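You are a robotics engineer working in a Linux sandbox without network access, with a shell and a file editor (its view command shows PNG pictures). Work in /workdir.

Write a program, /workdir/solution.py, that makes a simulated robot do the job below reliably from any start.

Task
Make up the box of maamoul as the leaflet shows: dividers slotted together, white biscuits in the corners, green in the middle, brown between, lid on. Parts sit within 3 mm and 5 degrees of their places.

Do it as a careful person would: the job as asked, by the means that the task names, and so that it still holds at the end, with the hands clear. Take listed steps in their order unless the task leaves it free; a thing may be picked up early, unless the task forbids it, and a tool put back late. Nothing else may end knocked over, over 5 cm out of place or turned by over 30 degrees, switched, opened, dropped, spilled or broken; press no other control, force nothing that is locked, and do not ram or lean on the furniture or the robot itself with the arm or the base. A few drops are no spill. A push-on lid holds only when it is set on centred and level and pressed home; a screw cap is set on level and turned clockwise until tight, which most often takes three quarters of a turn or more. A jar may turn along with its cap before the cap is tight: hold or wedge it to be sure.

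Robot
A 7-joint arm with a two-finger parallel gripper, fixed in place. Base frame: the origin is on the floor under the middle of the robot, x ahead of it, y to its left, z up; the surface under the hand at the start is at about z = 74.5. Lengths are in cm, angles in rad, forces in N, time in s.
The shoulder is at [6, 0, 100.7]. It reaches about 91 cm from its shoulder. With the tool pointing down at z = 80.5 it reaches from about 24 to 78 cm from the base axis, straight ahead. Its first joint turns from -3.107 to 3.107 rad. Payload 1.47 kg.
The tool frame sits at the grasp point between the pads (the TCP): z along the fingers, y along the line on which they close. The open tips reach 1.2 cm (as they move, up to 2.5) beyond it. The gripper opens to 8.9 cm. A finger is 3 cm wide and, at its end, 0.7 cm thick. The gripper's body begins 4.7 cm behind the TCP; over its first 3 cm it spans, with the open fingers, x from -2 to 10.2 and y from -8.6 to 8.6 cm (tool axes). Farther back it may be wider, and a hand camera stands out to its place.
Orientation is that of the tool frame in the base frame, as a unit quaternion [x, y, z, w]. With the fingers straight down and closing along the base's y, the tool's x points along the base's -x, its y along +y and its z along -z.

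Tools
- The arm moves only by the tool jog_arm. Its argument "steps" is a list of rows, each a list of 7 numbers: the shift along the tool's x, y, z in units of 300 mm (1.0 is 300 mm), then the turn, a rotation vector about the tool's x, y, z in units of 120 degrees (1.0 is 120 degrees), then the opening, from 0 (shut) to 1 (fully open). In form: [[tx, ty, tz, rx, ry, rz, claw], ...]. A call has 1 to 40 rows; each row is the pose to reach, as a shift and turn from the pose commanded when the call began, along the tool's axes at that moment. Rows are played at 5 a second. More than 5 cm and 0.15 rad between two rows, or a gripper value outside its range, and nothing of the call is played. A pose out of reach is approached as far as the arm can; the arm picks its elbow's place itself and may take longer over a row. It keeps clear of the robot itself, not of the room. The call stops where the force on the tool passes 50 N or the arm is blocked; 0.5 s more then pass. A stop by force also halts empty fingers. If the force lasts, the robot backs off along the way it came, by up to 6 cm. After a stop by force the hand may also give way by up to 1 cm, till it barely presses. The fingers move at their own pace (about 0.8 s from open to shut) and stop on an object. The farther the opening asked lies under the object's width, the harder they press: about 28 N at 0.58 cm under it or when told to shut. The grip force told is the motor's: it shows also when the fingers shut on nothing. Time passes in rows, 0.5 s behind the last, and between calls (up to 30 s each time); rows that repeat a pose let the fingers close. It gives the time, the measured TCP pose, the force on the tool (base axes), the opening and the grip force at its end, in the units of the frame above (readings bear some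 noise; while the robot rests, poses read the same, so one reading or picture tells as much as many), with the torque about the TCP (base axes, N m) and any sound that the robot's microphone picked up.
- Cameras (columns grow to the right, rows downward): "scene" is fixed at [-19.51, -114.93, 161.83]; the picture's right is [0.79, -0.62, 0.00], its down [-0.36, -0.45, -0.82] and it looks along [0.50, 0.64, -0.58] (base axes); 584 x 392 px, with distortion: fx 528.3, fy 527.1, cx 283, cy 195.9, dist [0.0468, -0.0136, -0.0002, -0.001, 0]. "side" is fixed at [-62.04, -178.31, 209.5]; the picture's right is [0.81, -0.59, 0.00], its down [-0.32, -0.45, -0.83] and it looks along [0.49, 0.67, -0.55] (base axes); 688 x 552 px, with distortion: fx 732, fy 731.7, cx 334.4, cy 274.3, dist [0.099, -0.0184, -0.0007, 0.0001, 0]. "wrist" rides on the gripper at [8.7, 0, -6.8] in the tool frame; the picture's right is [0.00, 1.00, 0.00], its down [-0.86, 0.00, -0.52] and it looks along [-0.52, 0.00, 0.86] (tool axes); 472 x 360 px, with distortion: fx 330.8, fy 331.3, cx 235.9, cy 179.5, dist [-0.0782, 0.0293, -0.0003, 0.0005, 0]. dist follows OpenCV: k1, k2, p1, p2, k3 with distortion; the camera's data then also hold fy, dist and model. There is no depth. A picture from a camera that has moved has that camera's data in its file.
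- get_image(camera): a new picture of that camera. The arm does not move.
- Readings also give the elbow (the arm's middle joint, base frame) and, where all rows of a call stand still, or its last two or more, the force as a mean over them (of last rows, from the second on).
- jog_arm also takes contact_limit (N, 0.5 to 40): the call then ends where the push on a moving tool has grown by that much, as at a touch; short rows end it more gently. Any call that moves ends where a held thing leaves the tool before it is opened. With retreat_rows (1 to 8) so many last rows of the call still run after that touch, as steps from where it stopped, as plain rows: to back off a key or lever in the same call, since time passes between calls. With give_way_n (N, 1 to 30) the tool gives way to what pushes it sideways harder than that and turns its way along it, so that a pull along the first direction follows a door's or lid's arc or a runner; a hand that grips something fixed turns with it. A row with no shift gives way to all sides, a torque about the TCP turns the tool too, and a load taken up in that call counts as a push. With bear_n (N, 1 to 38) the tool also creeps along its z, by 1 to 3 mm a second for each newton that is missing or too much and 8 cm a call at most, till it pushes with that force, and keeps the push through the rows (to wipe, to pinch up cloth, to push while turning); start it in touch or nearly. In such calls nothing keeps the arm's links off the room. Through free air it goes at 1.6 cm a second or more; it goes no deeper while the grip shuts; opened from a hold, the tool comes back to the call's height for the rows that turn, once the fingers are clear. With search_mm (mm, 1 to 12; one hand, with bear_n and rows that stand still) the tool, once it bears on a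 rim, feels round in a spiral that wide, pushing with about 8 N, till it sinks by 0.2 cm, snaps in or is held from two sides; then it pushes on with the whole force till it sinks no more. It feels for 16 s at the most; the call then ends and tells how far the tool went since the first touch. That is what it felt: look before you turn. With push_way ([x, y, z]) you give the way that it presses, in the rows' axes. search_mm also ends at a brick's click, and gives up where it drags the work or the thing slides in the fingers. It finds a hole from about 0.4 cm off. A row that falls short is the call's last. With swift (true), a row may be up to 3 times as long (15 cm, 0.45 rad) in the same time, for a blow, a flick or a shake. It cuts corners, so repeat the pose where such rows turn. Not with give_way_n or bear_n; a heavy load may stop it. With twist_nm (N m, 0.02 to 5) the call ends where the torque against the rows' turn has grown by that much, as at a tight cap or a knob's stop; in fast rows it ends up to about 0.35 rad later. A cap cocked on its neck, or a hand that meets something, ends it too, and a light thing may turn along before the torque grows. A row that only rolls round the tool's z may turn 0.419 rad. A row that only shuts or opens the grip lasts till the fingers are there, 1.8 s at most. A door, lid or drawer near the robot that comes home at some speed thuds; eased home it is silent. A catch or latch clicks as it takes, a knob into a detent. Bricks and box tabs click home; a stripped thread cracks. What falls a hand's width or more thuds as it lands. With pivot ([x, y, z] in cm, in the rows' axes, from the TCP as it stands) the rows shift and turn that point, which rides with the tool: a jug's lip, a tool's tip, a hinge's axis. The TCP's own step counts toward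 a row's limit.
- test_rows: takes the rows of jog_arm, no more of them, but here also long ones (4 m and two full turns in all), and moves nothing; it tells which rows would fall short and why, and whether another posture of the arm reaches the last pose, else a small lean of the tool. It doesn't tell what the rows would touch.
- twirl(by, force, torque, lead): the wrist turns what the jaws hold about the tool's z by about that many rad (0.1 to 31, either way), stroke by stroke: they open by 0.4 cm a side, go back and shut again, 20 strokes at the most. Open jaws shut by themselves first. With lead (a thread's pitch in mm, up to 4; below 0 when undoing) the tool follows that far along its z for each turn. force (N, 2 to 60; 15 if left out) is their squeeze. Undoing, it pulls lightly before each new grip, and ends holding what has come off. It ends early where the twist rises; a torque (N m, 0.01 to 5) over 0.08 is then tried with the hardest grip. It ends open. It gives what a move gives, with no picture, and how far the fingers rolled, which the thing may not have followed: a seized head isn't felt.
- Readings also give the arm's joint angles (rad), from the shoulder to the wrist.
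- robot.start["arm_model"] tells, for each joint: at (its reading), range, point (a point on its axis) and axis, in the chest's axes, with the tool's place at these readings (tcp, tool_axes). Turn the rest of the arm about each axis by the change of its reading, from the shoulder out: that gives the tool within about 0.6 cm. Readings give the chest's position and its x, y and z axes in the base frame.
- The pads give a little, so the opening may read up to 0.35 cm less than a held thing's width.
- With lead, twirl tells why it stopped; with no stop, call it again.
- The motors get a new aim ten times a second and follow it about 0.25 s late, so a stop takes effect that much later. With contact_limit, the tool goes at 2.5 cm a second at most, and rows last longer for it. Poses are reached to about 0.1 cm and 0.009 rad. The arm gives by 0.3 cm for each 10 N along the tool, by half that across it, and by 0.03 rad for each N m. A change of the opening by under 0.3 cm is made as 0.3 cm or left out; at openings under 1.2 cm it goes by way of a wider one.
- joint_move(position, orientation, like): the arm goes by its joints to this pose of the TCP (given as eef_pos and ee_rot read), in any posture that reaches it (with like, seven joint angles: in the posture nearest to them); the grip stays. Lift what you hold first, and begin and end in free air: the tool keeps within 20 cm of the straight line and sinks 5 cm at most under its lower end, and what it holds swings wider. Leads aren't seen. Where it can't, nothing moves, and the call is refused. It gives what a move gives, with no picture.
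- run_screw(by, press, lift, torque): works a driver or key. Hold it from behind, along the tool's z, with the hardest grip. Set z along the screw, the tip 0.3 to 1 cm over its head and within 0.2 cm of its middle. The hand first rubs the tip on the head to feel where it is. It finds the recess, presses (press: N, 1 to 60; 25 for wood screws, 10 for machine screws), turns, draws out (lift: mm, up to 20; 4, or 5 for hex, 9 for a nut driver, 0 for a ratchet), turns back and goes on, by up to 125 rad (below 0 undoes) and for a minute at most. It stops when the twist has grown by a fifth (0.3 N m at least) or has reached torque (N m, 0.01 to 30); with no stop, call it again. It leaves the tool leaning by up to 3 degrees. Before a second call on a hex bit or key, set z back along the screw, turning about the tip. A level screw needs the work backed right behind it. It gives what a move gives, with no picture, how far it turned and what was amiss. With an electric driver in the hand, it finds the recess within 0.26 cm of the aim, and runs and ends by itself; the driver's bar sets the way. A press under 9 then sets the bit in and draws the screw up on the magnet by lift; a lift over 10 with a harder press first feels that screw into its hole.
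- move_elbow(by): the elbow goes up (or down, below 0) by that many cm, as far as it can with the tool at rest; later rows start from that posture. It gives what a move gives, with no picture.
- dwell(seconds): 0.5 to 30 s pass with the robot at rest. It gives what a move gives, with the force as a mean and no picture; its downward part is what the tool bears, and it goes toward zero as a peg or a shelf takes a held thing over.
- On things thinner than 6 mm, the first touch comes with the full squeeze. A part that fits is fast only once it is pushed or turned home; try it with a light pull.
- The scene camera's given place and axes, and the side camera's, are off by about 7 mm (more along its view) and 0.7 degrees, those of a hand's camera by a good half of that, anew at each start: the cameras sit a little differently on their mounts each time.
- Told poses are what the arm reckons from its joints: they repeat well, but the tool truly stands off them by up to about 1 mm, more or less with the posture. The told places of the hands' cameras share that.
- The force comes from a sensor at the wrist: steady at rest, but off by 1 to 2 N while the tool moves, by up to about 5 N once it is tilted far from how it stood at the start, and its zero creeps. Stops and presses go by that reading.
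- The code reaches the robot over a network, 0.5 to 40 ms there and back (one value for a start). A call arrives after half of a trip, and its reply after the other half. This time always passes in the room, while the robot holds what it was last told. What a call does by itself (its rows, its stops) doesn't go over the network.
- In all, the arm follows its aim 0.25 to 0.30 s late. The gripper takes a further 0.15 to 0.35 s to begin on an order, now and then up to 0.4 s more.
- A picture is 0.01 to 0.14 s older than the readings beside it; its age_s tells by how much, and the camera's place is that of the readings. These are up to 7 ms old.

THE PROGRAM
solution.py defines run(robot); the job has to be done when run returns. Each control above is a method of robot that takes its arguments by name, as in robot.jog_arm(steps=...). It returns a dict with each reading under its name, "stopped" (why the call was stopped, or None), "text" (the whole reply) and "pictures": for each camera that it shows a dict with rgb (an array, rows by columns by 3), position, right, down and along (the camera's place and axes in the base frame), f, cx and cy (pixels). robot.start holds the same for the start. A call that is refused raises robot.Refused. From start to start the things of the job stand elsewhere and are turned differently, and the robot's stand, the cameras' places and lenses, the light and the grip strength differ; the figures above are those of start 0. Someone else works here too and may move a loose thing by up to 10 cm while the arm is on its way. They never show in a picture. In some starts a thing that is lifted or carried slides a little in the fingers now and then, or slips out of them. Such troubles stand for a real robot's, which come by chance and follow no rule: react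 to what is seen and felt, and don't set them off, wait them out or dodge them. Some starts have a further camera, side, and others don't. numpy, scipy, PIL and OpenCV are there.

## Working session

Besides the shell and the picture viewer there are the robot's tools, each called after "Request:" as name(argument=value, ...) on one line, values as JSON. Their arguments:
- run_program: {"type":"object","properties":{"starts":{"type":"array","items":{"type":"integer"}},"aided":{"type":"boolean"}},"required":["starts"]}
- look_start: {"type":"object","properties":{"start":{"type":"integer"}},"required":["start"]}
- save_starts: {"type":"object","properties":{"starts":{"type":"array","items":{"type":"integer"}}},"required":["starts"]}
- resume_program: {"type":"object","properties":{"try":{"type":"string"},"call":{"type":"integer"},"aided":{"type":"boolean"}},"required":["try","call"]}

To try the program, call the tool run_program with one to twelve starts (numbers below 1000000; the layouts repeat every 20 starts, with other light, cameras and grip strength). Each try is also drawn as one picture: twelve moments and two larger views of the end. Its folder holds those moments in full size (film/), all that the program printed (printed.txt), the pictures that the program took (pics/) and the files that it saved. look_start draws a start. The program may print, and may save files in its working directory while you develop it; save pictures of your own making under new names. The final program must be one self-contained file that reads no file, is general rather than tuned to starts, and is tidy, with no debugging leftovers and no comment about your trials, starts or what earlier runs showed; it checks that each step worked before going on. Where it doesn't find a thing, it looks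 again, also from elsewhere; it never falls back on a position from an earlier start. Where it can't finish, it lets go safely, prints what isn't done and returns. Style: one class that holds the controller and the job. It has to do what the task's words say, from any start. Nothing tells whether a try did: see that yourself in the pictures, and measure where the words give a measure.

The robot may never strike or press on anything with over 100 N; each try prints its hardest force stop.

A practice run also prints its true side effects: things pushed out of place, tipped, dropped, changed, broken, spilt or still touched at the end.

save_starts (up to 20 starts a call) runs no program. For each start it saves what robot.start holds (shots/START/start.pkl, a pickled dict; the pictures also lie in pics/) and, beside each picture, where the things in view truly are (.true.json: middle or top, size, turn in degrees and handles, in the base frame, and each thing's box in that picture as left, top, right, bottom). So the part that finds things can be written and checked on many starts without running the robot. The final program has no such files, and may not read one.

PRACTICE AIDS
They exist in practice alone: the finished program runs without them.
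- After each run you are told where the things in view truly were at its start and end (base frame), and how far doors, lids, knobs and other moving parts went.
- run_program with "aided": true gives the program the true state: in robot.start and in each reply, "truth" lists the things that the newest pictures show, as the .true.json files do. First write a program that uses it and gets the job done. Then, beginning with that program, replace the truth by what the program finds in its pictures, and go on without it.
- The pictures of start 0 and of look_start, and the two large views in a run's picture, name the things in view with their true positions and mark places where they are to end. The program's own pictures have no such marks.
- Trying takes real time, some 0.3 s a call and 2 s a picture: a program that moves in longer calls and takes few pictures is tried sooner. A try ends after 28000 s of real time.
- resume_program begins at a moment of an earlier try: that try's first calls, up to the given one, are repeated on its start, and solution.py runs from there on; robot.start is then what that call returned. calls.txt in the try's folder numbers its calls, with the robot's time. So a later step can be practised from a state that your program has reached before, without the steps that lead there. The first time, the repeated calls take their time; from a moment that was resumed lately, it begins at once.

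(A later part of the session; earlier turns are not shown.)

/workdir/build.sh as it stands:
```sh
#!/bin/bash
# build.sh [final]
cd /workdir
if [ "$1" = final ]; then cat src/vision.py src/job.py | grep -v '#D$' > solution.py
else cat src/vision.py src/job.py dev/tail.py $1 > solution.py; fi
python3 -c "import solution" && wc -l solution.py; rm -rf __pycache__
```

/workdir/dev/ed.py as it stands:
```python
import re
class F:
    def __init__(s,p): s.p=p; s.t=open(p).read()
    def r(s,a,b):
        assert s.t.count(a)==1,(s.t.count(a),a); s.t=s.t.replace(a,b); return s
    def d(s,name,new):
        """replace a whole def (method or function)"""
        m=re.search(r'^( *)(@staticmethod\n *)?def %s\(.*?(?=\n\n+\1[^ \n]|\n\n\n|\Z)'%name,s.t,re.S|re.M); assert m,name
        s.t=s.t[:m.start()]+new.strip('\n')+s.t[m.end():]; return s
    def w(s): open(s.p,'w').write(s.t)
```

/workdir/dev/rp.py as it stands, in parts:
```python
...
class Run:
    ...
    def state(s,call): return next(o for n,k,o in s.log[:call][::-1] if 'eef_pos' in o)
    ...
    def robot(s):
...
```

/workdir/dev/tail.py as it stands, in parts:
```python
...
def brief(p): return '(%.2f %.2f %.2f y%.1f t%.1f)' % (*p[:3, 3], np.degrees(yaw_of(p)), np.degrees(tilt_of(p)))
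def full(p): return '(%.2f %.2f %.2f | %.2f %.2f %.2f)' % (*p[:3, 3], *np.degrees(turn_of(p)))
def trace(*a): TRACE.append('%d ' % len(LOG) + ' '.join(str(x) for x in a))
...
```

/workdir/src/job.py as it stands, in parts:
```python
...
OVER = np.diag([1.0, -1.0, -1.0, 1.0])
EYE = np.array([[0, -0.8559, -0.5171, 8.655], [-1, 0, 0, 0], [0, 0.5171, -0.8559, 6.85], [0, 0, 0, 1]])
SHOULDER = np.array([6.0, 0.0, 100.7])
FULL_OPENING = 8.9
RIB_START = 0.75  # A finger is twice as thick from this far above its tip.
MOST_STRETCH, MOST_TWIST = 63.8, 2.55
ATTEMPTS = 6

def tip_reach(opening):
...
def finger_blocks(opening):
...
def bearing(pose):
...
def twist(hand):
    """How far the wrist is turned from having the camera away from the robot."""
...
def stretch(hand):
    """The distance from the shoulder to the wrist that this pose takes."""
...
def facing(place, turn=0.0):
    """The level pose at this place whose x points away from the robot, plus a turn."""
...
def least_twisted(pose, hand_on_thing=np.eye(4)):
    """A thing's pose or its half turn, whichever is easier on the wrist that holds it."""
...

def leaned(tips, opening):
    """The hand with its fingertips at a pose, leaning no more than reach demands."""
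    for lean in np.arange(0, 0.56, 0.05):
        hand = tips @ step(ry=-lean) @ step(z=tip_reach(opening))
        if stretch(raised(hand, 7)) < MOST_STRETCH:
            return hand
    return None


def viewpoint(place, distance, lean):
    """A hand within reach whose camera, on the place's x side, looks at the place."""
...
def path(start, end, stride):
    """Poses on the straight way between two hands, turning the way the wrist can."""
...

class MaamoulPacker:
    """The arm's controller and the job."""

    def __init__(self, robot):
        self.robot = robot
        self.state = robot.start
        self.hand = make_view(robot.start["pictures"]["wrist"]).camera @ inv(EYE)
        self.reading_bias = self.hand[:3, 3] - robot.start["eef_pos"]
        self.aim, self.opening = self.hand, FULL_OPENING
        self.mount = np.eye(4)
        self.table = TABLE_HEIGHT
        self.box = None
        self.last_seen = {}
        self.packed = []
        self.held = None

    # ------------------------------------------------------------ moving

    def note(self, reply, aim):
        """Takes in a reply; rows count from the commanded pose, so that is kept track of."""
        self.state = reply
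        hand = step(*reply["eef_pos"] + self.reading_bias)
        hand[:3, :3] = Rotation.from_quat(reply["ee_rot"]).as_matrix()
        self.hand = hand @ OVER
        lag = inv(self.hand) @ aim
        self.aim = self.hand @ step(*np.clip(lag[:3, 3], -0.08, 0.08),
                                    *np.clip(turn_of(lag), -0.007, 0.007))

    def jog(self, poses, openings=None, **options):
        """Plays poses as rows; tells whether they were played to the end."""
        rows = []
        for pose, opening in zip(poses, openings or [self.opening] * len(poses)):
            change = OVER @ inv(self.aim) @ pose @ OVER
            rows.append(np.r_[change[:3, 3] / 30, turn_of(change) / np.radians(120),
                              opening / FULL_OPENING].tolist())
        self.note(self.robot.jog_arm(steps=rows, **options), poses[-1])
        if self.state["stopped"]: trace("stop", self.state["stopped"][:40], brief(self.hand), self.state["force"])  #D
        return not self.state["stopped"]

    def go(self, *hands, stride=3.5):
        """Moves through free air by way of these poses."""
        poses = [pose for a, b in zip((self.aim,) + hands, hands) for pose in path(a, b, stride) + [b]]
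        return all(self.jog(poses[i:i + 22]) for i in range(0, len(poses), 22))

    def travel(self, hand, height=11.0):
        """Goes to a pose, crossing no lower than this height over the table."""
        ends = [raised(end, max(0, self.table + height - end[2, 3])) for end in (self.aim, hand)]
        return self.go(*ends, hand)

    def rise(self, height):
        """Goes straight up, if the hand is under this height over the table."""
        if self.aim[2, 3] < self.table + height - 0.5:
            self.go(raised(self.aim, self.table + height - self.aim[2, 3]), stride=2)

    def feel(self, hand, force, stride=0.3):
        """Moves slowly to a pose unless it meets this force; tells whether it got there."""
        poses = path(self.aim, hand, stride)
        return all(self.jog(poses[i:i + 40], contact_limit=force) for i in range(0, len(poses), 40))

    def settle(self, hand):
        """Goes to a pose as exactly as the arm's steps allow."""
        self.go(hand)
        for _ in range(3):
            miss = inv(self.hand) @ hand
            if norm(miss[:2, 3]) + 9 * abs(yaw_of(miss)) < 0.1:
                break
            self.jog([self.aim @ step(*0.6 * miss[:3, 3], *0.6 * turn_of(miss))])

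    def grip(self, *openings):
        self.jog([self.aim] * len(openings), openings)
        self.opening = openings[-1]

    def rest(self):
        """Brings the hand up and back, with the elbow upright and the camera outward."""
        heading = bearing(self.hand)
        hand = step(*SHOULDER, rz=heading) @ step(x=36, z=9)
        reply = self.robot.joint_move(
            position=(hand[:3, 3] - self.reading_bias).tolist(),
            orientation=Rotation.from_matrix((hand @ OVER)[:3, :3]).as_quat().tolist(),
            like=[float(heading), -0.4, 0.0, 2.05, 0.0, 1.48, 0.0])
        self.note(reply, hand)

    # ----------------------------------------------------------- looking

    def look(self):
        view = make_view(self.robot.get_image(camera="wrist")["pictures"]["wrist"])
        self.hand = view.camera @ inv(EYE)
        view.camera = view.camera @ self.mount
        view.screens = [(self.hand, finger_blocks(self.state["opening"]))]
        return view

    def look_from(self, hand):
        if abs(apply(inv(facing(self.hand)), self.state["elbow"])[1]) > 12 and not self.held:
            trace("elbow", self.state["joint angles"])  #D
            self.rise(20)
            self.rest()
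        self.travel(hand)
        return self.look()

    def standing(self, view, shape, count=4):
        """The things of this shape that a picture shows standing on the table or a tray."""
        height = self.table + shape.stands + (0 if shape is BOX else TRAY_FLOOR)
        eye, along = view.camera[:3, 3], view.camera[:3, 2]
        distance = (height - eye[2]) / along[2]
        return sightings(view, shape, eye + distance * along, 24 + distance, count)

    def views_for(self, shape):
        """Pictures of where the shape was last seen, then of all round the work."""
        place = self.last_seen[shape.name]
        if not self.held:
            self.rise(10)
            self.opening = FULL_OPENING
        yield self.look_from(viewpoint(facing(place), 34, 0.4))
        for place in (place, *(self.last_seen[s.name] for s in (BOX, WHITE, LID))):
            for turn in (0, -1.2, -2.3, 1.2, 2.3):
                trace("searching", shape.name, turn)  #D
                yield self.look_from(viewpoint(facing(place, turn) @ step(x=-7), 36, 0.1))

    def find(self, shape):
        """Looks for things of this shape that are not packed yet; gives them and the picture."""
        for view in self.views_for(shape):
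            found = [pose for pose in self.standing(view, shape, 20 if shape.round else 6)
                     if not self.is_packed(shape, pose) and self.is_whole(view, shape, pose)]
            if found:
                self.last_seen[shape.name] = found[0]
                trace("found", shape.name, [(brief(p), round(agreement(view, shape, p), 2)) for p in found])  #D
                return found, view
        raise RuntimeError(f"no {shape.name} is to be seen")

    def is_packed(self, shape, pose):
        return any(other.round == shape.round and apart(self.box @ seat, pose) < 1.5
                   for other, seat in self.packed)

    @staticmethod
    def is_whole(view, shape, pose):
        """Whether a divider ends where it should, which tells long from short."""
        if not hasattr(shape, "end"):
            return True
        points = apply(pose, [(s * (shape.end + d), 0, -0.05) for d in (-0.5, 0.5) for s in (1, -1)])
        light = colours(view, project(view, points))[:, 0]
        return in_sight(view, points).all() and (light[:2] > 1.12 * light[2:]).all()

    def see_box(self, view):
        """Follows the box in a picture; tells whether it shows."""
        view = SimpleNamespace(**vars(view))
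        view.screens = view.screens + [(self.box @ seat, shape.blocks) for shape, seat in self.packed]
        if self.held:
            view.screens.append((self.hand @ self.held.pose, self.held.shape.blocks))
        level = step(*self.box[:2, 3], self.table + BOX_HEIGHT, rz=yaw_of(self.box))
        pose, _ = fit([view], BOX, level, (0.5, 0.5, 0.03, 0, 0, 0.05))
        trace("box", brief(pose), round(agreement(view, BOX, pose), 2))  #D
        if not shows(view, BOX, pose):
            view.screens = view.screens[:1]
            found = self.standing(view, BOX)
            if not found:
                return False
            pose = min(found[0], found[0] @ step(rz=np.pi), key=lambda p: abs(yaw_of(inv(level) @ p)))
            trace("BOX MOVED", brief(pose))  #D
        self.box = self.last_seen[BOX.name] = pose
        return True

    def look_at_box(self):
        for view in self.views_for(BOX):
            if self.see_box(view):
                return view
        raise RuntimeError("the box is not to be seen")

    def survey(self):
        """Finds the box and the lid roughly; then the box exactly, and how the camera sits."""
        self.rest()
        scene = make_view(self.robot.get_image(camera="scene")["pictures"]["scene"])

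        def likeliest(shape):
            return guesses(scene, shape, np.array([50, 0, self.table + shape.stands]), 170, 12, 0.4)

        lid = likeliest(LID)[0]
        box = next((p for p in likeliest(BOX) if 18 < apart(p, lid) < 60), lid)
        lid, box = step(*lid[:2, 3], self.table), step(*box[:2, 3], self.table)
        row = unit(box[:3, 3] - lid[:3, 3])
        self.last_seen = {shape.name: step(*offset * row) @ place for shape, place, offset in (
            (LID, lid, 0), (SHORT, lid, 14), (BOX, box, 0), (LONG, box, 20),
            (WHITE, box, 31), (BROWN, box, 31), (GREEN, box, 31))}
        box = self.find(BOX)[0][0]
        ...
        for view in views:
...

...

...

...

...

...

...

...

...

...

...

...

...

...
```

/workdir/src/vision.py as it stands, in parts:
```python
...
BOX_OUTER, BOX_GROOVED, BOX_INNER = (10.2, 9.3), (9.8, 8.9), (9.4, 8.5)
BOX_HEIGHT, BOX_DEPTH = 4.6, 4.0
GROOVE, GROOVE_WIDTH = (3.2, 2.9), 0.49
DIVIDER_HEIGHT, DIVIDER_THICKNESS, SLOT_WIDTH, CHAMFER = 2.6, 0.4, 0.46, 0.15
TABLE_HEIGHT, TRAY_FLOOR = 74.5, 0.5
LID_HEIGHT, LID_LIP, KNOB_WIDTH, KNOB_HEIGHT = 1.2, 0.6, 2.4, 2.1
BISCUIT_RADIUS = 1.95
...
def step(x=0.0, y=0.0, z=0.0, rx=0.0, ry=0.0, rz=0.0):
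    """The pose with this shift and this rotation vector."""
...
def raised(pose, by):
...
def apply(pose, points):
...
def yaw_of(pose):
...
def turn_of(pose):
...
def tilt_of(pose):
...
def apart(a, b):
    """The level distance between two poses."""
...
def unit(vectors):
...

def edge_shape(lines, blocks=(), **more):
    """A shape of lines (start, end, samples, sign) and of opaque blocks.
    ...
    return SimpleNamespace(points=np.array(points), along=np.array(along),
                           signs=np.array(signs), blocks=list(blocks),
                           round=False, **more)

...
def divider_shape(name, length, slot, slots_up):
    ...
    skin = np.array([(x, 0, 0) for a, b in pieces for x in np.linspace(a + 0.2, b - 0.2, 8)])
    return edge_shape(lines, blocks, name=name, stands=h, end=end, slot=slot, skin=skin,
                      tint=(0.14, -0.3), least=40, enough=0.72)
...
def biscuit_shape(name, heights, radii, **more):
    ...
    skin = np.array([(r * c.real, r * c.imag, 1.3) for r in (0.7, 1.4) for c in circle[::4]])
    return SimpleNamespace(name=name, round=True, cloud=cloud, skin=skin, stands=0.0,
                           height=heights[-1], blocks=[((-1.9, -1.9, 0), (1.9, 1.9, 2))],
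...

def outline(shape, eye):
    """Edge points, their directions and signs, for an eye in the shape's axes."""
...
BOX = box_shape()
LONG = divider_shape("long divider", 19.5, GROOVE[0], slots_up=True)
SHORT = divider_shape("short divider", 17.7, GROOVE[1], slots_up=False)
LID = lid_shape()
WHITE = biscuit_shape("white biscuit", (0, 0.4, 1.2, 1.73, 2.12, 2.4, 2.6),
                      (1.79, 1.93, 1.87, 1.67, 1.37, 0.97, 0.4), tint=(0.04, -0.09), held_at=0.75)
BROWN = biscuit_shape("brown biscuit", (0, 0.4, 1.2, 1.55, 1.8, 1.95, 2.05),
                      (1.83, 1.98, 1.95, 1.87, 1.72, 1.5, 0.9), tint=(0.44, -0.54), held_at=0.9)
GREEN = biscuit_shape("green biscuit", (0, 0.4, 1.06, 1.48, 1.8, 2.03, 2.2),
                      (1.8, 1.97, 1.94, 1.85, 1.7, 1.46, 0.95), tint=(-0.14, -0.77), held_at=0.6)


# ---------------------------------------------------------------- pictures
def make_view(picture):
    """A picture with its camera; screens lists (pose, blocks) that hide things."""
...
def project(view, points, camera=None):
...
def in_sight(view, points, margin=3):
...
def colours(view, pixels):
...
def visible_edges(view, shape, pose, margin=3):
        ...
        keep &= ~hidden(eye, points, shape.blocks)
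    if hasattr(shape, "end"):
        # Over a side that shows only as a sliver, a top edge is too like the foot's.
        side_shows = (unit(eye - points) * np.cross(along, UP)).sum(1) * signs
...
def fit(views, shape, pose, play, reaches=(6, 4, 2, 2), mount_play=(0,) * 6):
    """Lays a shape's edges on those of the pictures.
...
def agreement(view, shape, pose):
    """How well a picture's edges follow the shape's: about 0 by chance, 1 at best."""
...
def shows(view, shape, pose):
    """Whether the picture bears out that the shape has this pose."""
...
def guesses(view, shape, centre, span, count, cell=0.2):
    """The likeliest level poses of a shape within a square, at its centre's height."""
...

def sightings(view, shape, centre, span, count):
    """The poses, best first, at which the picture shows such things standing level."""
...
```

```bash
cd /workdir && grep -E 'DROP|TOUCH|DRAGGED|NUDGE|Trace|found' runs/012_start7/trace.txt | sed 's/stopped in row/@/; s/: the force on the tool.*//; s/ biscuit//; s/ | [^)]*)/)/' | cut -c1-170
```

```text
4 found box [('(52.32 -0.81 79.15 y86.4 t0.0)', 0.69)]
18 found white [('(49.50 38.41 75.07 y-0.0 t0.0)', 0.59), ('(57.01 38.40 75.02 y-0.0 t0.0)', 0.55), ('(41.97 32.43 75.05 y-0.0 t0.0)', 0.53)]
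23 found white [('(51.57 36.19 75.07 y-0.0 t0.0)', 0.76), ('(42.04 38.41 75.13 y-0.0 t0.0)', 0.7), ('(42.05 32.42 75.17 y-0.0 t0.0)', 0.65), ('(57.05 38.38 75.04 y-0.0 t0
39 DROP white 1.0 truth [ 0.   0.1 -1. ] 3.0 0 seen [-0.041  0.248] err [0.019 0.048]
49 DROP white 1.6 truth [ 0.1  0.1 -1.6] -1.0 0 seen [-0.045  0.105] err [-0.144 -0.026]
60 DROP white 2.2 truth [ 0.1  0.2 -2.2] 1.0 0 seen [0.176 0.199] err [-0.004 -0.062]
70 DROP white 2.7 truth [ 0.2  0.  -2.8] -2.0 0 seen [0.173 0.106] err [-0.063 -0.001]
81 DROP white 1.0 truth [ 0.   0.1 -1. ] 1.0 0 seen [0.042 0.145] err [ 0.003 -0.009]
93 DROP white 1.6 truth [ 0.2  0.  -1.6] -3.0 0 seen [0.183 0.146] err [-0.07   0.018]
104 DROP white 2.2 truth [ 0.1  0.1 -2.3] 1.0 0 seen [0.075 0.228] err [-0.012  0.043]
114 DROP white 2.7 truth [ 0.1  0.1 -2.7] 1.0 0 seen [0.146 0.191] err [-0.041 -0.012]
125 DROP white 1.0 truth [ 0.1  0.  -1. ] 0.0 0 seen [0.102 0.097] err [-0.028 -0.003]
135 DROP white 1.6 truth [ 0.1  0.  -1.6] 0.0 0 seen [0.067 0.14 ] err [-0.089  0.055]
147 DROP white 2.2 truth [ 0.1  0.1 -2.2] 2.0 0 seen [0.231 0.247] err [0.063 0.063]
158 DROP white 2.7 truth [ 0.1  0.1 -2.7] 0.0 0 seen [0.111 0.222] err [0.019 0.02 ]
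170 DROP white 1.0 truth [ 0.2  0.  -1. ] 1.0 0 seen [0.143 0.065] err [-0.059 -0.006]
181 DROP white 1.6 truth [ 0.2  0.1 -1.6] 6.0 0 seen [0.204 0.245] err [-0.011  0.049]
193 DROP white 2.2 truth [ 0.1 -0.3 -2.2] 3.0 0 seen [ 0.024 -0.202] err [-0.072  0.026]
204 DROP white 2.7 truth [-0.1 -0.1 -2.7] -7.0 0 seen [-0.168 -0.089] err [-0.046 -0.023]
219 TOUCH (-0.02 0.06 0.00) [-0.1, 0.0, 0.6]  @ 14
220 DRAGGED (0.46 0.00 0.00) [-1.0, 0.3, 2.5]
224 NUDGE white 0.5 0 2 [ 0.34  -0.026] {'centre': [55.7, -5.6, 76.4], 'yaw': -47.0, 'tilt': 0}
230 TOUCH (0.01 0.02 0.01) [0.0, 0.0, 0.5]  @ 15
231 DRAGGED (-0.03 0.47 0.00) [0.0, -1.3, 2.5]
235 NUDGE white 0 0.5 2 [-0.054  0.443] {'centre': [55.7, -5.1, 76.4], 'yaw': -47.0, 'tilt': 0}
241 TOUCH (0.07 -0.00 0.00) [-0.2, 0.3, 0.5]  @ 15
242 DRAGGED (-0.39 -0.34 0.00) [-0.4, 1.0, 2.5]
246 NUDGE white -0.4 -0.4 2 [-0.388 -0.323] {'centre': [55.3, -5.4, 76.4], 'yaw': -47.0, 'tilt': 0}
252 TOUCH (0.01 -0.00 0.01) [0.0, 0.1, -0.1]  @ 14
253 DRAGGED (0.46 0.04 0.00) [0.2, 0.0, -0.2]
257 NUDGE white 0.5 0 0 [-0.003 -0.019] {'centre': [55.3, -5.4, 76.4], 'yaw': -47.0, 'tilt': 0}
263 TOUCH (0.02 -0.02 0.04) [0.0, 0.0, 0.4]  @ 15
264 DRAGGED (-0.48 -0.03 0.01) [0.2, -0.5, 4.7]
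268 NUDGE white -0.5 0 3 [-0.523  0.048] {'centre': [54.8, -5.3, 76.4], 'yaw': -47.0, 'tilt': 0}
274 TOUCH (0.02 -0.03 0.02) [0.0, 0.2, 0.1]  @ 13
275 DRAGGED (-0.00 -0.28 -0.02) [0.0, 0.2, 0.1]
279 NUDGE white 0 -0.3 1 [ 0.002 -0.162] {'centre': [54.7, -5.5, 76.4], 'yaw': -47.0, 'tilt': 0}
282 found brown [('(48.03 32.60 74.75 y-0.0 t0.0)', 0.68), ('(41.88 26.36 74.82 y-0.0 t0.0)', 0.62), ('(49.41 26.33 74.80 y-0.0 t0.0)', 0.6), ('(57.01 32.41 75.08 y-0.0 t
294 DROP brown 1.0 truth [ 0.  -0.1 -0.9] -2.0 0 seen [ 0.066 -0.034] err [-0.039  0.025]
302 DROP brown 1.6 truth [ 0.   0.  -1.6] -3.0 0 seen [ 0.062 -0.   ] err [-0.138 -0.089]
312 DROP brown 2.2 truth [ 0.   0.  -2.2] 1.0 0 seen [-0.006  0.046] err [-0.081  0.007]
321 DROP brown 2.7 truth [ 0.   0.  -2.7] -2.0 0 seen [-0.041 -0.019] err [-0.044 -0.088]
330 DROP brown 1.0 truth [ 0.  0. -1.] 2.0 0 seen [-0.038 -0.002] err [-0.065 -0.011]
340 DROP brown 1.6 truth [ 0.   0.  -1.6] -2.0 0 seen [-0.097  0.013] err [-0.177 -0.028]
349 DROP brown 2.2 truth [ 0.   0.  -2.2] 3.0 0 seen [-0.054  0.045] err [-0.055 -0.063]
359 DROP brown 2.7 truth [ 0.  -0.3 -2.7] -6.0 0 seen [-0.113 -0.298] err [-0.14  -0.093]
371 TOUCH (-0.01 -0.05 -0.09) [0.3, 0.4, 0.1]  @ 17
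372 DRAGGED (0.49 -0.01 -0.11) [-0.3, 0.1, 1.0]
376 NUDGE brown 0.5 0 2 [0.469 0.006] {'centre': [56.6, 2.8, 76.1], 'yaw': -53.0, 'tilt': 0}
382 TOUCH (-0.04 -0.04 -0.12) [-0.1, 0.2, 0.2]  @ 18
383 DRAGGED (-0.03 0.49 -0.12) [-0.9, -0.8, 2.7]
387 NUDGE brown 0 0.5 2 [-0.015  0.493] {'centre': [56.6, 3.2, 76.1], 'yaw': -53.0, 'tilt': 0}
393 TOUCH (0.06 0.00 -0.11) [-0.1, 0.2, 0.3]  @ 17
394 DRAGGED (-0.40 -0.35 -0.09) [0.8, 0.8, 2.7]
398 NUDGE brown -0.4 -0.4 2 [-0.396 -0.414] {'centre': [56.1, 2.8, 76.1], 'yaw': -53.0, 'tilt': 0}
404 TOUCH (0.00 -0.05 -0.11) [-0.1, 0.4, 0.1]  @ 16
405 DRAGGED (0.48 0.05 -0.09) [0.0, 0.2, 0.0]
409 NUDGE brown 0.5 0 0 [-0.014 -0.003] {'centre': [56.1, 2.8, 76.1], 'yaw': -53.0, 'tilt': 0}
415 TOUCH (0.02 0.04 -0.12) [-0.2, 0.2, 0.4]  @ 19
416 DRAGGED (-0.42 -0.03 -0.10) [0.3, 0.3, 4.7]
420 NUDGE brown -0.5 0 3 [-0.628 -0.059] {'centre': [55.6, 2.8, 76.1], 'yaw': -53.0, 'tilt': 0}
426 TOUCH (0.01 -0.06 -0.10) [-0.1, 0.1, 0.3]  @ 16
427 DRAGGED (0.04 -0.34 -0.11) [-0.3, 0.3, 0.3]
431 NUDGE brown 0 -0.3 1 [ 0.042 -0.145] {'centre': [55.5, 2.7, 76.1], 'yaw': -53.0, 'tilt': 0}
434 found green [('(57.02 26.45 75.13 y-0.0 t0.0)', 0.67)]
445 DROP green 1.0 truth [ 0.   0.  -1.2] 1.0 0 seen [-0.02  -0.016] err [-0.03  -0.035]
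452 DROP green 1.6 truth [ 0.1  0.2 -1.5] -4.0 0 seen [0.135 0.286] err [0.076 0.016]
459 DROP green 2.2 truth [ 0.   0.  -2.2] 0.0 0 seen [-0.027  0.017] err [-0.003 -0.012]
466 DROP green 2.7 truth [ 0.   0.1 -2.7] -3.0 0 seen [-0.113  0.21 ] err [ 0.01  -0.013]
473 DROP green 1.0 truth [ 0.  0. -1.] -1.0 0 seen [-0.079  0.064] err [-0.041 -0.007]
480 DROP green 1.6 truth [ 0.  -0.2 -1.6] -1.0 0 seen [ 0.013 -0.094] err [0.016 0.009]
487 DROP green 2.2 truth [ 0.   0.2 -2.2] -1.0 0 seen [-0.146  0.231] err [-0.012 -0.027]
494 DROP green 2.7 truth [ 0.1  0.3 -2.7] -4.0 0 seen [-0.06   0.299] err [-0.045 -0.06 ]
505 TOUCH (0.05 -0.08 0.03) [0.0, 0.2, 0.3]  @ 15
506 DRAGGED (0.48 -0.04 0.05) [-0.4, 0.0, 0.4]
510 NUDGE green 0.5 0 2 [0.52  0.062] {'centre': [49.8, -0.5, 76.2], 'yaw': -135.0, 'tilt': 0}
516 TOUCH (0.03 -0.01 0.04) [-0.1, 0.0, 0.4]  @ 14
517 DRAGGED (0.02 0.44 0.03) [-0.5, -0.2, 2.4]
521 NUDGE green 0 0.5 2 [0.049 0.188] {'centre': [49.9, -0.3, 76.2], 'yaw': -135.0, 'tilt': 0}
527 TOUCH (0.03 -0.04 0.03) [0.1, 0.1, 0.0]  @ 14
528 DRAGGED (-0.34 -0.37 0.03) [0.9, 0.8, 2.6]
532 NUDGE green -0.4 -0.4 2 [-0.284 -0.234] {'centre': [49.6, -0.5, 76.2], 'yaw': -135.0, 'tilt': 0}
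538 TOUCH (0.05 -0.06 0.04) [-0.1, 0.2, -0.1]  @ 13
539 DRAGGED (0.54 -0.02 0.04) [-0.1, -0.1, 0.0]
543 NUDGE green 0.5 0 0 [0.101 0.03 ] {'centre': [49.6, -0.5, 76.2], 'yaw': -135.0, 'tilt': 0}
549 TOUCH (0.06 -0.04 0.06) [-0.2, 0.1, 0.2]  @ 14
550 DRAGGED (-0.39 -0.04 0.04) [1.1, -0.4, 2.6]
554 NUDGE green -0.5 0 3 [-0.531 -0.04 ] {'centre': [49.1, -0.5, 76.2], 'yaw': -135.0, 'tilt': 0}
560 TOUCH (-0.01 -0.08 0.03) [-0.3, 0.2, 0.1]  @ 11
561 DRAGGED (0.05 -0.33 0.03) [-1.1, 0.5, 3.1]
565 NUDGE green 0 -0.3 1 [-0.015 -0.037] {'centre': [49.1, -0.5, 76.2], 'yaw': -135.0, 'tilt': 0}
```

```bash
cd /workdir
python3 - <<'E'
import sys; sys.path.insert(0,'dev')
from ed import F
v=F('src/vision.py')
v.r('''def outline(shape, eye):''','''def with_parts(box, parts):
    """The box's shape with parts (shape, seat) in it: they hide edges, and dividers add some."""
    whole = SimpleNamespace(**vars(box))
    for shape, seat in parts:
        whole.blocks = whole.blocks + list(apply(seat, shape.blocks))
        if shape.thin:
            top = shape.signs != 0
            whole.points = np.r_[whole.points, apply(seat, shape.points[top])]
            whole.along = np.r_[whole.along, shape.along[top] @ seat[:3, :3].T]
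            whole.signs = np.r_[whole.signs, shape.signs[top]]
            whole.thin = True
    return whole


def outline(shape, eye):''')
v.r('def edge_shape(lines, blocks=(), **more):','def edge_shape(lines, blocks, thin=False, **more):')
v.r('''signs=np.array(signs), blocks=list(blocks),
                           round=False, **more)''','''signs=np.array(signs), blocks=blocks, round=False, thin=thin, **more)''')
v.r('''name=name, stands=h, end=end, slot=slot, skin=skin,''','''name=name, thin=True, stands=h, end=end, skin=skin,''')
v.r('''SimpleNamespace(name=name, round=True, cloud''','''SimpleNamespace(name=name, round=True, thin=False, cloud''')
v.r('''    if hasattr(shape, "end"):
''','''    if shape.thin:
''')
v.r('held_at=0.75)','held_at=0.55)').r('held_at=0.9)','held_at=0.7)')
v.r('''(0, 0.4, 1.2, 1.55, 1.8, 1.95, 2.05)''','''(0, 0.4, 1.2, 1.55, 1.8, 1.93, 2.0)''')
v.r('''tint=(-0.14, -0.77), held_at=0.6)
''','''tint=(-0.14, -0.77), held_at=0.6)
BISCUITS = WHITE, BROWN, GREEN
''')
v.w()
t=open('src/job.py').read()
head=t[:t.index('class MaamoulPacker')]
head=head.replace('''RIB_START = 0.75  # A finger is twice as thick from this far above its tip.
''','').replace('FULL_OPENING = 8.9','FULL_OPENING, FINGER_WIDTH = 8.9, 3.0').replace('ATTEMPTS = 6','WORK_WIDTH = 20.0\nATTEMPTS = 12')
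body='''class MaamoulPacker:
    """The arm's controller and the job.  A step that fails raises RuntimeError."""

    def __init__(self, robot):
        self.robot = robot
        self.state = robot.start
        self.hand = make_view(robot.start["pictures"]["wrist"]).camera @ inv(EYE)
        self.reading_bias = self.hand[:3, 3] - robot.start["eef_pos"]
        self.aim, self.opening = self.hand, FULL_OPENING
        self.mount = np.eye(4)
        self.table = TABLE_HEIGHT
        self.box = None
        self.homes = {}
        self.packed = []
        self.held = None

    # ------------------------------------------------------------ moving

    def note(self, reply, aim):
        """Takes in a reply; rows count from the commanded pose, so that is kept track of."""
        self.state = reply
        hand = step(*reply["eef_pos"] + self.reading_bias)
        hand[:3, :3] = Rotation.from_quat(reply["ee_rot"]).as_matrix()
        self.hand = hand @ OVER
        lag = inv(self.hand) @ aim
        self.aim = self.hand @ step(*np.clip(lag[:3, 3], -0.08, 0.08),
                                    *np.clip(turn_of(lag), -0.007, 0.007))

    def jog(self, poses, openings=None, **options):
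        """Plays poses as rows; tells whether they were played without the touch asked for."""
        rows = []
        for pose, opening in zip(poses, openings or [self.opening] * len(poses)):
            change = OVER @ inv(self.aim) @ pose @ OVER
            rows.append(np.r_[change[:3, 3] / 30, turn_of(change) / np.radians(120),
                              opening / FULL_OPENING].tolist())
        self.note(self.robot.jog_arm(steps=rows, **options), poses[-1])
        stop = self.state["stopped"]
        if stop and ("contact_limit" not in options or "left the tool" in stop):
            raise RuntimeError(stop)
        return not stop

    def go(self, *hands, stride=2.6):
        """Moves through free air by way of these poses."""
        poses = [pose for a, b in zip((self.aim,) + hands, hands) for pose in path(a, b, stride) + [b]]
        for i in range(0, len(poses), 22):
            self.jog(poses[i:i + 22])

    def travel(self, hand, height=11.0):
        """Goes to a pose, crossing no lower than this height over the table."""
        ends = [raised(end, max(0, self.table + height - end[2, 3])) for end in (self.aim, hand)]
        self.go(*ends, hand)

    def rise(self, height):
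        """Goes straight up, if the hand is under this height over the table."""
        if self.aim[2, 3] < self.table + height - 0.5:
            self.go(raised(self.aim, self.table + height - self.aim[2, 3]), stride=2)

    def feel(self, hand, force, stride=0.3):
        """Moves slowly to a pose unless it meets this force; tells whether it got there."""
        poses = path(self.aim, hand, stride)
        return all(self.jog(poses[i:i + 40], contact_limit=force) for i in range(0, len(poses), 40))

    def settle(self, hand):
        """Goes to a pose as exactly as the arm's steps allow."""
        self.go(hand)
        for _ in range(3):
            miss = inv(self.hand) @ hand
            if norm(miss[:2, 3]) + 9 * abs(yaw_of(miss)) < 0.1:
                break
            self.jog([self.aim @ step(*0.6 * miss[:3, 3], *0.6 * turn_of(miss))])

    def grip(self, *openings):
        self.opening = openings[-1]
        self.jog([self.aim] * len(openings), openings)

    def rest(self):
        """Brings the hand up and back, with the elbow upright and the camera outward."""
        self.rise(20)
        heading = bearing(self.hand)
        hand = step(*SHOULDER, rz=heading) @ step(x=36, z=9)
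        reply = self.robot.joint_move(
            position=(hand[:3, 3] - self.reading_bias).tolist(),
            orientation=Rotation.from_matrix((hand @ OVER)[:3, :3]).as_quat().tolist(),
            like=[float(heading), -0.4, 0.0, 2.05, 0.0, 1.48, 0.0])
        self.note(reply, hand)

    # ----------------------------------------------------------- looking

    def look(self):
        view = make_view(self.robot.get_image(camera="wrist")["pictures"]["wrist"])
        self.hand = view.camera @ inv(EYE)
        view.camera = view.camera @ self.mount
        view.screens = [(self.hand, finger_blocks(self.state["opening"]))]
        return view

    def look_from(self, hand, height=11.0):
        if abs(apply(inv(facing(self.hand)), self.state["elbow"])[1]) > 12 and not self.held:
            trace("elbow", self.state["joint angles"])  #D
            self.rest()
        self.travel(hand, height)
        return self.look()

    def off_row(self, point):
        """How far a point lies from the row of work that runs from the biscuits to the lid."""
        a, b = (self.homes[shape.name][:2, 3] for shape in (BROWN, LID))
        share = np.clip((point[:2] - a) @ (b - a) / norm(b - a) ** 2, 0, 1)
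        return norm(point[:2] - a - share * (b - a))

    def standing(self, view, shape):
        """The things of this shape, not yet packed, that a picture shows near the work."""
        height = self.table + shape.stands + (0 if shape is BOX else TRAY_FLOOR)
        eye, along = view.camera[:3, 3], view.camera[:3, 2]
        distance = (height - eye[2]) / along[2]
        taken = [self.box @ seat for other, seat in self.packed if other.round == shape.round]
        return [pose for pose in sightings(view, shape, eye + distance * along, 24 + distance)
                if self.off_row(pose[:3, 3]) < WORK_WIDTH
                and (shape is BOX or all(apart(pose, place) > 1.5 for place in taken))]

    def views_for(self, shape):
        """Pictures of where the shape belongs, then of all round the work."""
        if not self.held:
            self.rise(10)
            self.opening = FULL_OPENING
        yield self.look_from(viewpoint(facing(self.homes[shape.name]), 34, 0.4))
        for name in dict.fromkeys(s.name for s in (shape, BOX, LONG, SHORT)):
            for turn in (0, -1.2, -2.3, 1.2, 2.3):
                trace("SEARCHING", shape.name, name, turn)  #D
                yield self.look_from(viewpoint(facing(self.homes[name], turn) @ step(x=-7), 36, 0.1))

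    def find(self, shape):
        """Looks for things of this shape that are not packed yet; gives them and the picture."""
        for view in self.views_for(shape):
            found = self.standing(view, shape)
            if found:
                trace("found", shape.name, [(brief(p), round(agreement(view, shape, p), 2)) for p in found])  #D
                return found, view
        raise RuntimeError(f"no {shape.name} is to be seen")

    def confirm(self, view, shape, pose, play):
        """The pose of a thing seen before, from a closer picture that has to show it."""
        pose, _ = fit([view], shape, pose, play, (9, 6, 4, 3) if shape.round else (6, 4, 2, 2))
        trace("confirm", shape.name, brief(pose), round(agreement(view, shape, pose), 2))  #D
        if agreement(view, shape, pose) < shape.enough:
            raise RuntimeError(f"the {shape.name} is not where it was")
        return pose

    def see_box(self, view):
        """Follows the box in a picture; tells whether it shows."""
        view, shape = SimpleNamespace(**vars(view)), with_parts(BOX, self.packed)
        if self.held:
            view.screens = view.screens + [(self.hand @ self.held.pose, self.held.shape.blocks)]
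        level = step(*self.box[:2, 3], self.table + BOX_HEIGHT, rz=yaw_of(self.box))
        pose, _ = fit([view], shape, level, (0.5, 0.5, 0.03, 0, 0, 0.05))
        trace("box", brief(pose), round(agreement(view, shape, pose), 2))  #D
        if not shows(view, shape, pose):
            found = sightings(view, with_parts(BOX, self.packed[:4]), level[:3, 3], 50)
            if not found:
                return False
            pose = min(found[0], found[0] @ step(rz=np.pi), key=lambda p: abs(yaw_of(inv(level) @ p)))
            trace("BOX MOVED", brief(pose))  #D
        self.box = self.homes[BOX.name] = pose
        return True

    def look_at_box(self):
        for view in self.views_for(BOX):
            if self.see_box(view):
                return view
        raise RuntimeError("the box is not to be seen")

    def look_over(self, hand_at_box, height=11.0):
        """A picture from a pose that is given in the box's axes, following the box if it has moved."""
        for _ in range(3):
            box, view = self.box, self.look_from(self.box @ hand_at_box, height)
            if self.held:
                self.see_held(view)
            if not self.see_box(view):
                self.look_at_box()
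            if apart(box @ step(x=8), self.box @ step(x=8)) < 0.6:
                return view
        raise RuntimeError("the box does not stay in place")

    def survey(self):
        """Finds the row of work; then the box exactly, and how the camera sits on the hand."""
        self.rest()
        scene = make_view(self.robot.get_image(camera="scene")["pictures"]["scene"])

        def likeliest(shape):
            return guesses(scene, shape, np.array([50, 0, self.table + shape.stands]), 170, 12, 0.4)

        lid = likeliest(LID)[0]
        box = max(likeliest(BOX), key=lambda p: 18 < apart(p, lid) < 60)
        lid, box = step(*lid[:2, 3], self.table), step(*box[:2, 3], self.table)
        row = unit(box[:3, 3] - lid[:3, 3])
        self.homes = {shape.name: step(*offset * row) @ place for shape, place, offset in (
            (LID, lid, 0), (SHORT, lid, 14), (BOX, box, 0), (LONG, box, 20), (BROWN, box, 29))}
        box = self.find(BOX)[0][0]
        back = least_twisted(box @ step(rz=np.pi / 2))
        views = [self.look_from(viewpoint(back @ step(rz=turn) @ step(x=1.5), distance, lean))
                 for turn, distance, lean in ((0, 25, 0.55), (-2.0, 30, 0), (-1.6, 18, 0),
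                                              (0, 21, -0.15), (1.6, 18, 0), (2.0, 30, 0))]
        self.box, self.mount = fit(views, BOX, back @ step(rz=-np.pi / 2), (2, 2, 2, 0, 0, 0.1),
                                   (14, 10, 7, 5, 3, 2, 2), (1, 1, 1, 0.02, 0.02, 0.02))
        self.table = self.box[2, 3] - BOX_HEIGHT
        for view in views:
            view.camera = view.camera @ self.mount
        trace("calibrated", brief(self.box), self.mount[:3, 3], np.degrees(turn_of(self.mount)), [round(agreement(v, BOX, self.box), 2) for v in views])  #D
        supply = step(*np.mean([pose[:3, 3] for pose in self.find(BROWN)[0]], axis=0))
        self.homes.update({shape.name: supply for shape in BISCUITS})
        self.homes[LONG.name] = 0.55 * supply + 0.45 * self.homes[BOX.name]

    def inspect(self, shape, seat):
        """Looks at a seat; gives the pose, in the seat's axes, of the part that is in it, or None."""
        place = self.box @ seat
        if shape is LID:
            view = self.look_from(viewpoint(facing(place), 30, 0.3))
            play = (0.5, 0.5, 0.5, 0.1, 0.1, 0.1)
        else:
            if shape.round:
                hand, play = viewpoint(facing(place) @ step(x=-3), 20, 0.3), (1, 1, 0, 0, 0, 0)
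            else:
                hand = viewpoint(least_twisted(place @ step(rz=np.pi / 2)), 24, 0)
                play = (0.03, 0.01, 1, 0, 0.1, 0)
            view = self.look_over(inv(self.box) @ hand)
            others = [part for part in self.packed if part[1] is not seat]
            view.screens.append((self.box, with_parts(BOX, others).blocks))
        pose, _ = fit([view], shape, self.box @ seat, play, (14, 9, 5, 3, 2))
        trace("seated", shape.name, full(inv(self.box @ seat) @ pose), round(agreement(view, shape, pose), 2))  #D
        return inv(self.box @ seat) @ pose if agreement(view, shape, pose) > shape.enough else None

    # ----------------------------------------------------------- holding

    def is_gripping(self):
        return self.state["finger_force"] > 0.5 and self.state["opening"] > 0.15

    def take_hold(self, shape, pose):
        """Notes how the thing that stood at this pose lies in the fingers, which have centred it."""
        if not self.is_gripping():
            raise RuntimeError(f"the fingers missed the {shape.name}")
        self.held = SimpleNamespace(shape=shape, pose=inv(self.hand) @ pose, source=pose)
        self.held.pose[1, 3] = 0

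    def see_held(self, view):
        """Follows the held thing, which may have slid in the fingers."""
        shape, expected = self.held.shape, self.hand @ self.held.pose
        play = ((0.5, 0.1, 0.03, 0, 0, 0) if shape.round else (1, 0.1, 0, 0, 0, 0.01) if shape.thin
                else (0.5, 0.5, 0.5, 0.1, 0.1, 0.1))
        pose, _ = fit([view], shape, expected, play, (12, 8, 5, 3, 2))
        trace("held", shape.name, full(inv(expected) @ pose), round(agreement(view, shape, pose), 2), self.state["opening"], self.state["finger_force"])  #D
        if not self.is_gripping() or agreement(view, shape, pose) < 0.8 * shape.enough:
            raise RuntimeError(f"the {shape.name} has slipped")
        if not shape.round or apart(pose, expected) > 0.3:
            self.held.pose = inv(self.hand) @ pose

    def holding_at(self, pose):
        """The hand that brings the held thing to a pose."""
        return pose @ inv(self.held.pose)

    def let_go(self):
        self.grip(self.state["opening"] + (0.35 if self.held.shape.round else 1.0))
        self.held = None
        self.go(raised(self.aim, 5), stride=1.5)

    def put_back(self):
        """Frees the hand: what it still holds is set down where it came from."""
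        if self.held and self.is_gripping():
            hand = self.holding_at(self.held.source)
            self.travel(raised(hand, 2.5))
            self.feel(raised(hand, -0.1), 1.5, stride=0.08)
            self.let_go()
        self.held = None

    # ---------------------------------------------------------- dividers

    def take_divider(self, shape, seat):
        pose = least_twisted(min(self.find(shape)[0], key=lambda p: apart(p, self.box @ seat)))
        # Held near one end and with a lean, the divider shows the camera where that end is.
        tips = step(z=-1.6, ry=-0.22)
        tips[0, 3] = shape.end - 0.8 - (tips @ step(z=tip_reach(0)) @ EYE @ self.mount)[0, 3]
        self.opening = 1.8
        view = self.look_from(viewpoint(pose @ step(x=1), 22, 0.22))
        pose = self.confirm(view, shape, pose, (0.5, 0.5, 0.1, 0, 0, 0.05))
        self.go(raised(leaned(pose @ tips, 0), 2.8))
        pose = self.confirm(self.look(), shape, pose, (0.03, 0.3, 0.03, 0, 0, 0.02))
        if not self.feel(leaned(pose @ tips, 0), 4):
            raise RuntimeError(f"the fingers met something by the {shape.name}")
        self.grip(0.0)
        self.take_hold(shape, pose)
        self.go(raised(self.aim, 1.2), stride=0.6)

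    def level_divider(self, seat):
        """Presses the held divider on the rim beside its seat, which levels it in the fingers."""
        wall = step(*unit(seat[:2, 3]) * BOX_GROOVED, DIVIDER_HEIGHT, rz=yaw_of(seat))
        hand = self.holding_at(self.box @ wall)
        self.travel(raised(hand, 3), 0)
        self.feel(raised(hand, -1), 10, stride=0.2)
        self.held.pose = inv(self.hand) @ self.box @ wall
        trace("levelled", full(self.held.pose))  #D
        self.go(raised(self.aim, 1.5))

    def slot_in(self, seat):
        """Brings the held divider over its grooves and pushes it home."""
        seat = inv(self.box) @ least_twisted(self.box @ seat)
        for across, turn in ((0, 0), (0, 0), (0.08, 0), (-0.08, 0), (0, 0.008), (0, -0.008)):
            self.look_over(self.holding_at(raised(seat, BOX_DEPTH + 1.2)), 9.5)
            home = self.holding_at(self.box @ seat @ step(y=across, rz=turn))
            self.settle(raised(home, BOX_DEPTH + 1.0))
            trace("miss", full(inv(raised(home, 5)) @ self.hand))  #D
            free = self.state["force"][2]
            if self.feel(raised(self.aim, -2.0), 10, stride=0.2) and self.state["force"][2] < free + 2:
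                # Fingers on a short divider have to stay above the long one that they cross.
                lowest = home[2, 3] + (-0.6 if self.held.shape is LONG else 1.55)
                self.feel(raised(self.aim, lowest - self.aim[2, 3]), 12, stride=0.25)
                trace("short by", full(inv(home) @ self.hand), self.state["force"], self.state["wrist_torque"])  #D
                if self.hand[2, 3] < home[2, 3] + 2.2:
                    self.let_go()
                    self.press_divider(seat, step())
                    return
            trace("ON THE RIM", self.state["force"], self.state["wrist_torque"])  #D
            self.go(raised(self.aim, 2.5), stride=0.6)
            self.level_divider(seat)
        raise RuntimeError("the divider does not enter its grooves")

    def press_divider(self, seat, offset):
        """Pushes a divider down toward its higher end, the shut fingertips askew across its edge."""
        tips = least_twisted(self.box @ seat @ step(x=np.clip(300 * offset[2, 0], -5, 5)))
        hand = tips @ step(z=tip_reach(0), rz=-np.copysign(0.6, twist(tips)))
        self.opening = 0.0
        self.travel(raised(hand, 3.5), 0)
        self.feel(raised(hand, -0.6), 8, stride=0.25)
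        trace("pressed", full(inv(hand) @ self.hand))  #D

    # ---------------------------------------------------------- biscuits

    def biscuit_grasps(self, pose, tips, others):
        """The hands that reach a biscuit, each with its merit: mostly the room for the fingers."""
        neighbours = np.array([p[:3, 3] for p in others if apart(p, pose) > 2] + [SHOULDER])
        for turn in np.arange(-2.2, 2.21, 0.1):
            place = facing(pose, turn) @ tips
            hand = leaned(place, 2 * BISCUIT_RADIUS)
            near = abs(apply(inv(place), neighbours)[:, :2])
            room = min(norm(np.maximum(abs(near - middle) - half, 0), axis=1).min()
                       for middle, half in (((0, 2.75), (1.5, 0.35)), ((0, 3.2), (0.5, 0.6))))
            camera = apply(hand, (10, 0, 6))
            overhang = max(0, apply(inv(self.box), camera)[1] - 12, self.off_row(camera) - WORK_WIDTH)
            yield hand, (min(room - BISCUIT_RADIUS, 0.6) - 0.1 * abs(turn) - tilt_of(hand)
                         - 0.05 * overhang - max(0, stretch(raised(hand, 7)) - MOST_STRETCH))

    def squeeze_gently(self):
        """Closes on a biscuit a hair's breadth at a time until it is just held."""
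        width = 2 * BISCUIT_RADIUS - 0.02
        while width > 3.3:
            # The fingers make no small moves, so each width is reached from a wider one.
            self.grip(width + 0.45, width)
            force = self.state["finger_force"]
            trace("squeeze", round(width, 2), self.state["opening"], force)  #D
            if force > 2.2:
                return
            width -= 0.07 if force < 0.8 else 0.04

    def take_biscuit(self, shape, seat):
        # For a corner cell the fingers are set off inward, clear of both walls.
        inward = -0.5 * np.sign(seat[1, 3]) * (seat[0, 3] != 0)
        tips = step(x=inward, z=shape.held_at)
        found, view = self.find(shape)
        others = [p for kind in BISCUITS for p in self.standing(view, kind)]
        pose, hand, merit = max(((p, hand, merit + agreement(view, shape, p)) for p in found
                                 for hand, merit in self.biscuit_grasps(p, tips, others)),
                                key=lambda choice: choice[2])
        trace("grasp", brief(pose), brief(hand), round(merit, 2), round(twist(hand), 2))  #D
        grasp = inv(pose) @ hand
        pose = self.confirm(view, shape, step(*pose[:2, 3], self.table + TRAY_FLOOR), (1, 1, 0, 0, 0, 0))
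        self.opening = 4.8
        pose = self.confirm(self.look_from(raised(pose @ grasp, 3.2)), shape, pose, (1, 1, 0, 0, 0, 0))
        hand = pose @ grasp
        if not self.feel(hand, 3, stride=0.2) and self.hand[2, 3] > hand[2, 3] + 0.4:
            raise RuntimeError(f"the fingers met something by the {shape.name}")
        self.squeeze_gently()
        self.take_hold(shape, step(*pose[:3, 3], rz=yaw_of(self.hand)))

    def set_in(self, seat):
        """Lowers the held biscuit into its cell as far as the fingers fit, and lets go."""
        self.look_over(self.holding_at(raised(seat, BOX_DEPTH + 1.5)), 9)
        hand = self.holding_at(self.box @ seat)
        lowest = apply(hand, (-FINGER_WIDTH / 2, 0, -tip_reach(self.opening)))[2]
        hand = raised(hand, self.box[2, 3] - BOX_DEPTH + DIVIDER_HEIGHT + 0.15 - lowest)
        self.go(raised(hand, 3))
        if not self.feel(hand, 2.5, stride=0.2) and self.hand[2, 3] > hand[2, 3] + 0.3:
            raise RuntimeError("the way into the cell is not free")
        trace("release", full(inv(hand) @ self.hand))  #D
        self.let_go()

    def centre_biscuit(self, shape, seat, offset):
        """Slides a biscuit to the middle of its cell with the fingertips resting on its top."""
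        start = self.box @ seat @ offset
        hand = raised(facing(start), shape.height + tip_reach(0))
        self.opening = 0.0
        self.travel(raised(hand, 2), 0)
        if not self.feel(raised(hand, 0.45), 1.5, stride=0.15):
            raise RuntimeError(f"the {shape.name} does not lie flat")
        self.feel(raised(hand, -0.35), 1.0, stride=0.04)
        trace("NUDGE", full(inv(hand) @ self.hand))  #D
        end = step(*1.1 * ((self.box @ seat) - start)[:2, 3]) @ self.aim
        self.jog([self.aim] * 4 + path(self.aim, end, 0.06) + [end], bear_n=2)
        self.go(raised(self.aim, 1), stride=0.5)

    # --------------------------------------------------------------- lid

    def take_lid(self, shape, seat):
        pose = self.find(shape)[0][0]
        grasp = inv(pose) @ leaned(raised(facing(pose), 0.6), KNOB_WIDTH)
        self.opening = 4.5
        view = self.look_from(raised(pose @ grasp, 3))
        pose = self.confirm(view, shape, pose, (0.5, 0.5, 0.3, 0, 0, 0.05))
        if not self.feel(pose @ grasp, 4):
            raise RuntimeError("the fingers met something by the lid's knob")
        self.grip(0.0)
        self.take_hold(shape, pose)

    def put_on(self, seat):
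        """Sets the held lid on the box, centred and level, and presses it home."""
        place = least_twisted(self.box @ seat, inv(self.held.pose))
        self.see_held(self.look_from(self.holding_at(raised(place, 2)), 10.5))
        home = self.holding_at(place)
        self.settle(raised(home, 1.1))
        self.feel(raised(self.aim, -1.7), 10, stride=0.15)
        trace("short by", full(inv(home) @ self.hand), self.state["force"], self.state["wrist_torque"])  #D
        self.let_go()

    # --------------------------------------------------------------- job

    def pack(self, shape, seat):
        """Fetches a part and sets it in, then looks and puts it right until it sits in its place."""
        take, set_in = ((self.take_biscuit, self.set_in) if shape.round else
                        (self.take_divider, self.slot_in) if shape.thin else (self.take_lid, self.put_on))
        for attempt in range(ATTEMPTS):
            try:
                self.put_back()
                offset = self.inspect(shape, seat) if attempt else None
                if offset is None:
                    take(shape, seat)
                    set_in(seat)
                elif norm(offset[:3, 3]) < (0.17 if shape.round else 0.25) and norm(turn_of(offset)) < 0.02:
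                    return
                elif shape.round:
                    self.centre_biscuit(shape, seat, offset)
                elif shape.thin:
                    self.press_divider(seat, offset)
                else:
                    break
            except (RuntimeError, self.robot.Refused) as trouble:
                trace("TROUBLE", trouble, brief(self.hand), self.state["force"])  #D
                print(f"Trying the {shape.name} again: {trouble}")
                if "to be seen" in str(trouble): break  #D
        raise RuntimeError(f"a {shape.name} could not be put in its place")

    def run(self):
        top, pitch = DIVIDER_HEIGHT - BOX_DEPTH, 2 * np.array(GROOVE)
        parts = [(LONG, step(y=s * GROOVE[1], z=top)) for s in (1, -1)]
        parts += [(SHORT, step(x=s * GROOVE[0], z=top, rz=np.pi / 2)) for s in (1, -1)]
        for shape, cells in ((WHITE, [(1, 1), (1, -1), (-1, 1), (-1, -1)]),
                             (BROWN, [(1, 0), (0, 1), (0, -1), (-1, 0)]), (GREEN, [(0, 0)])):
            # A biscuit's seat is so turned that the fingers come down over dividers, not walls.
            parts += [(shape, step(*pitch * (i, j), -BOX_DEPTH,
                                   rz=np.pi / 2 - (0.66 * i * j if j else i * np.pi / 2)))
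                      for i, j in cells]
        parts.append((LID, step(z=LID_HEIGHT - LID_LIP)))
        try:
            self.survey()
            for part in parts:
                self.pack(*part)
                self.packed.append(part)
            print("The box is made up.")
        except (RuntimeError, self.robot.Refused) as trouble:
            left = [shape.name for shape, _ in parts[len(self.packed):]]
            print(f"Stopped: {trouble}. Not in place: {', '.join(left)}.")


def run(robot):
    MaamoulPacker(robot).run()
'''
open('src/job.py','w').write(head+body)
j=F('src/job.py')
j.d('leaned','''def leaned(tips, opening):
    """The hand with its fingertips at a pose, leaning no more than reach demands."""
    hands = [tips @ step(ry=-lean) @ step(z=tip_reach(opening)) for lean in np.arange(0, 0.56, 0.05)]
    return min(hands, key=lambda hand: max(stretch(raised(hand, 7)), MOST_STRETCH))''')
j.w()
v=F('src/vision.py')
v.d('sightings','''def is_whole(view, shape, pose):
    """Whether a divider ends where it should, which tells long from short."""
    points = apply(pose, [(s * (shape.end + d), 0, -0.05) for d in (-0.5, 0.5) for s in (1, -1)])
    light = colours(view, project(view, points))[:, 0]
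    return in_sight(view, points).all() and (light[:2] > 1.12 * light[2:]).all()


def sightings(view, shape, centre, span):
    """The poses, best first, at which the picture shows such things standing level."""
    count, play = (20, (1, 1, 0.2, 0, 0, 0)) if shape.round else (6, (1, 1, 0.2, 0, 0, 0.1))
    poses = [fit([view], shape, guess, play)[0] for guess in guesses(view, shape, centre, span, count)]
    found = []
    for pose in sorted(poses, key=lambda p: -agreement(view, shape, p)):
        if (shows(view, shape, pose) and (shape not in (LONG, SHORT) or is_whole(view, shape, pose))
                and all(apart(pose, other) > 3 for other in found)):
            found.append(pose)
    return found
''')
v.r('(shape not in (LONG, SHORT) or','(not hasattr(shape, "end") or')
v.t=v.t.rstrip('\n')+'\n'
v.w()
E
./build.sh
```

```text
992 solution.py
```

```bash
cd /workdir && ./build.sh && grep -c 'def ' solution.py && grep -n 'def centre_biscuit\|def with_parts\|def is_whole' solution.py
```

```text
992 solution.py
97
176:def with_parts(box, parts):
402:def is_whole(view, shape, pose):
885:    def centre_biscuit(self, shape, seat, offset):
```

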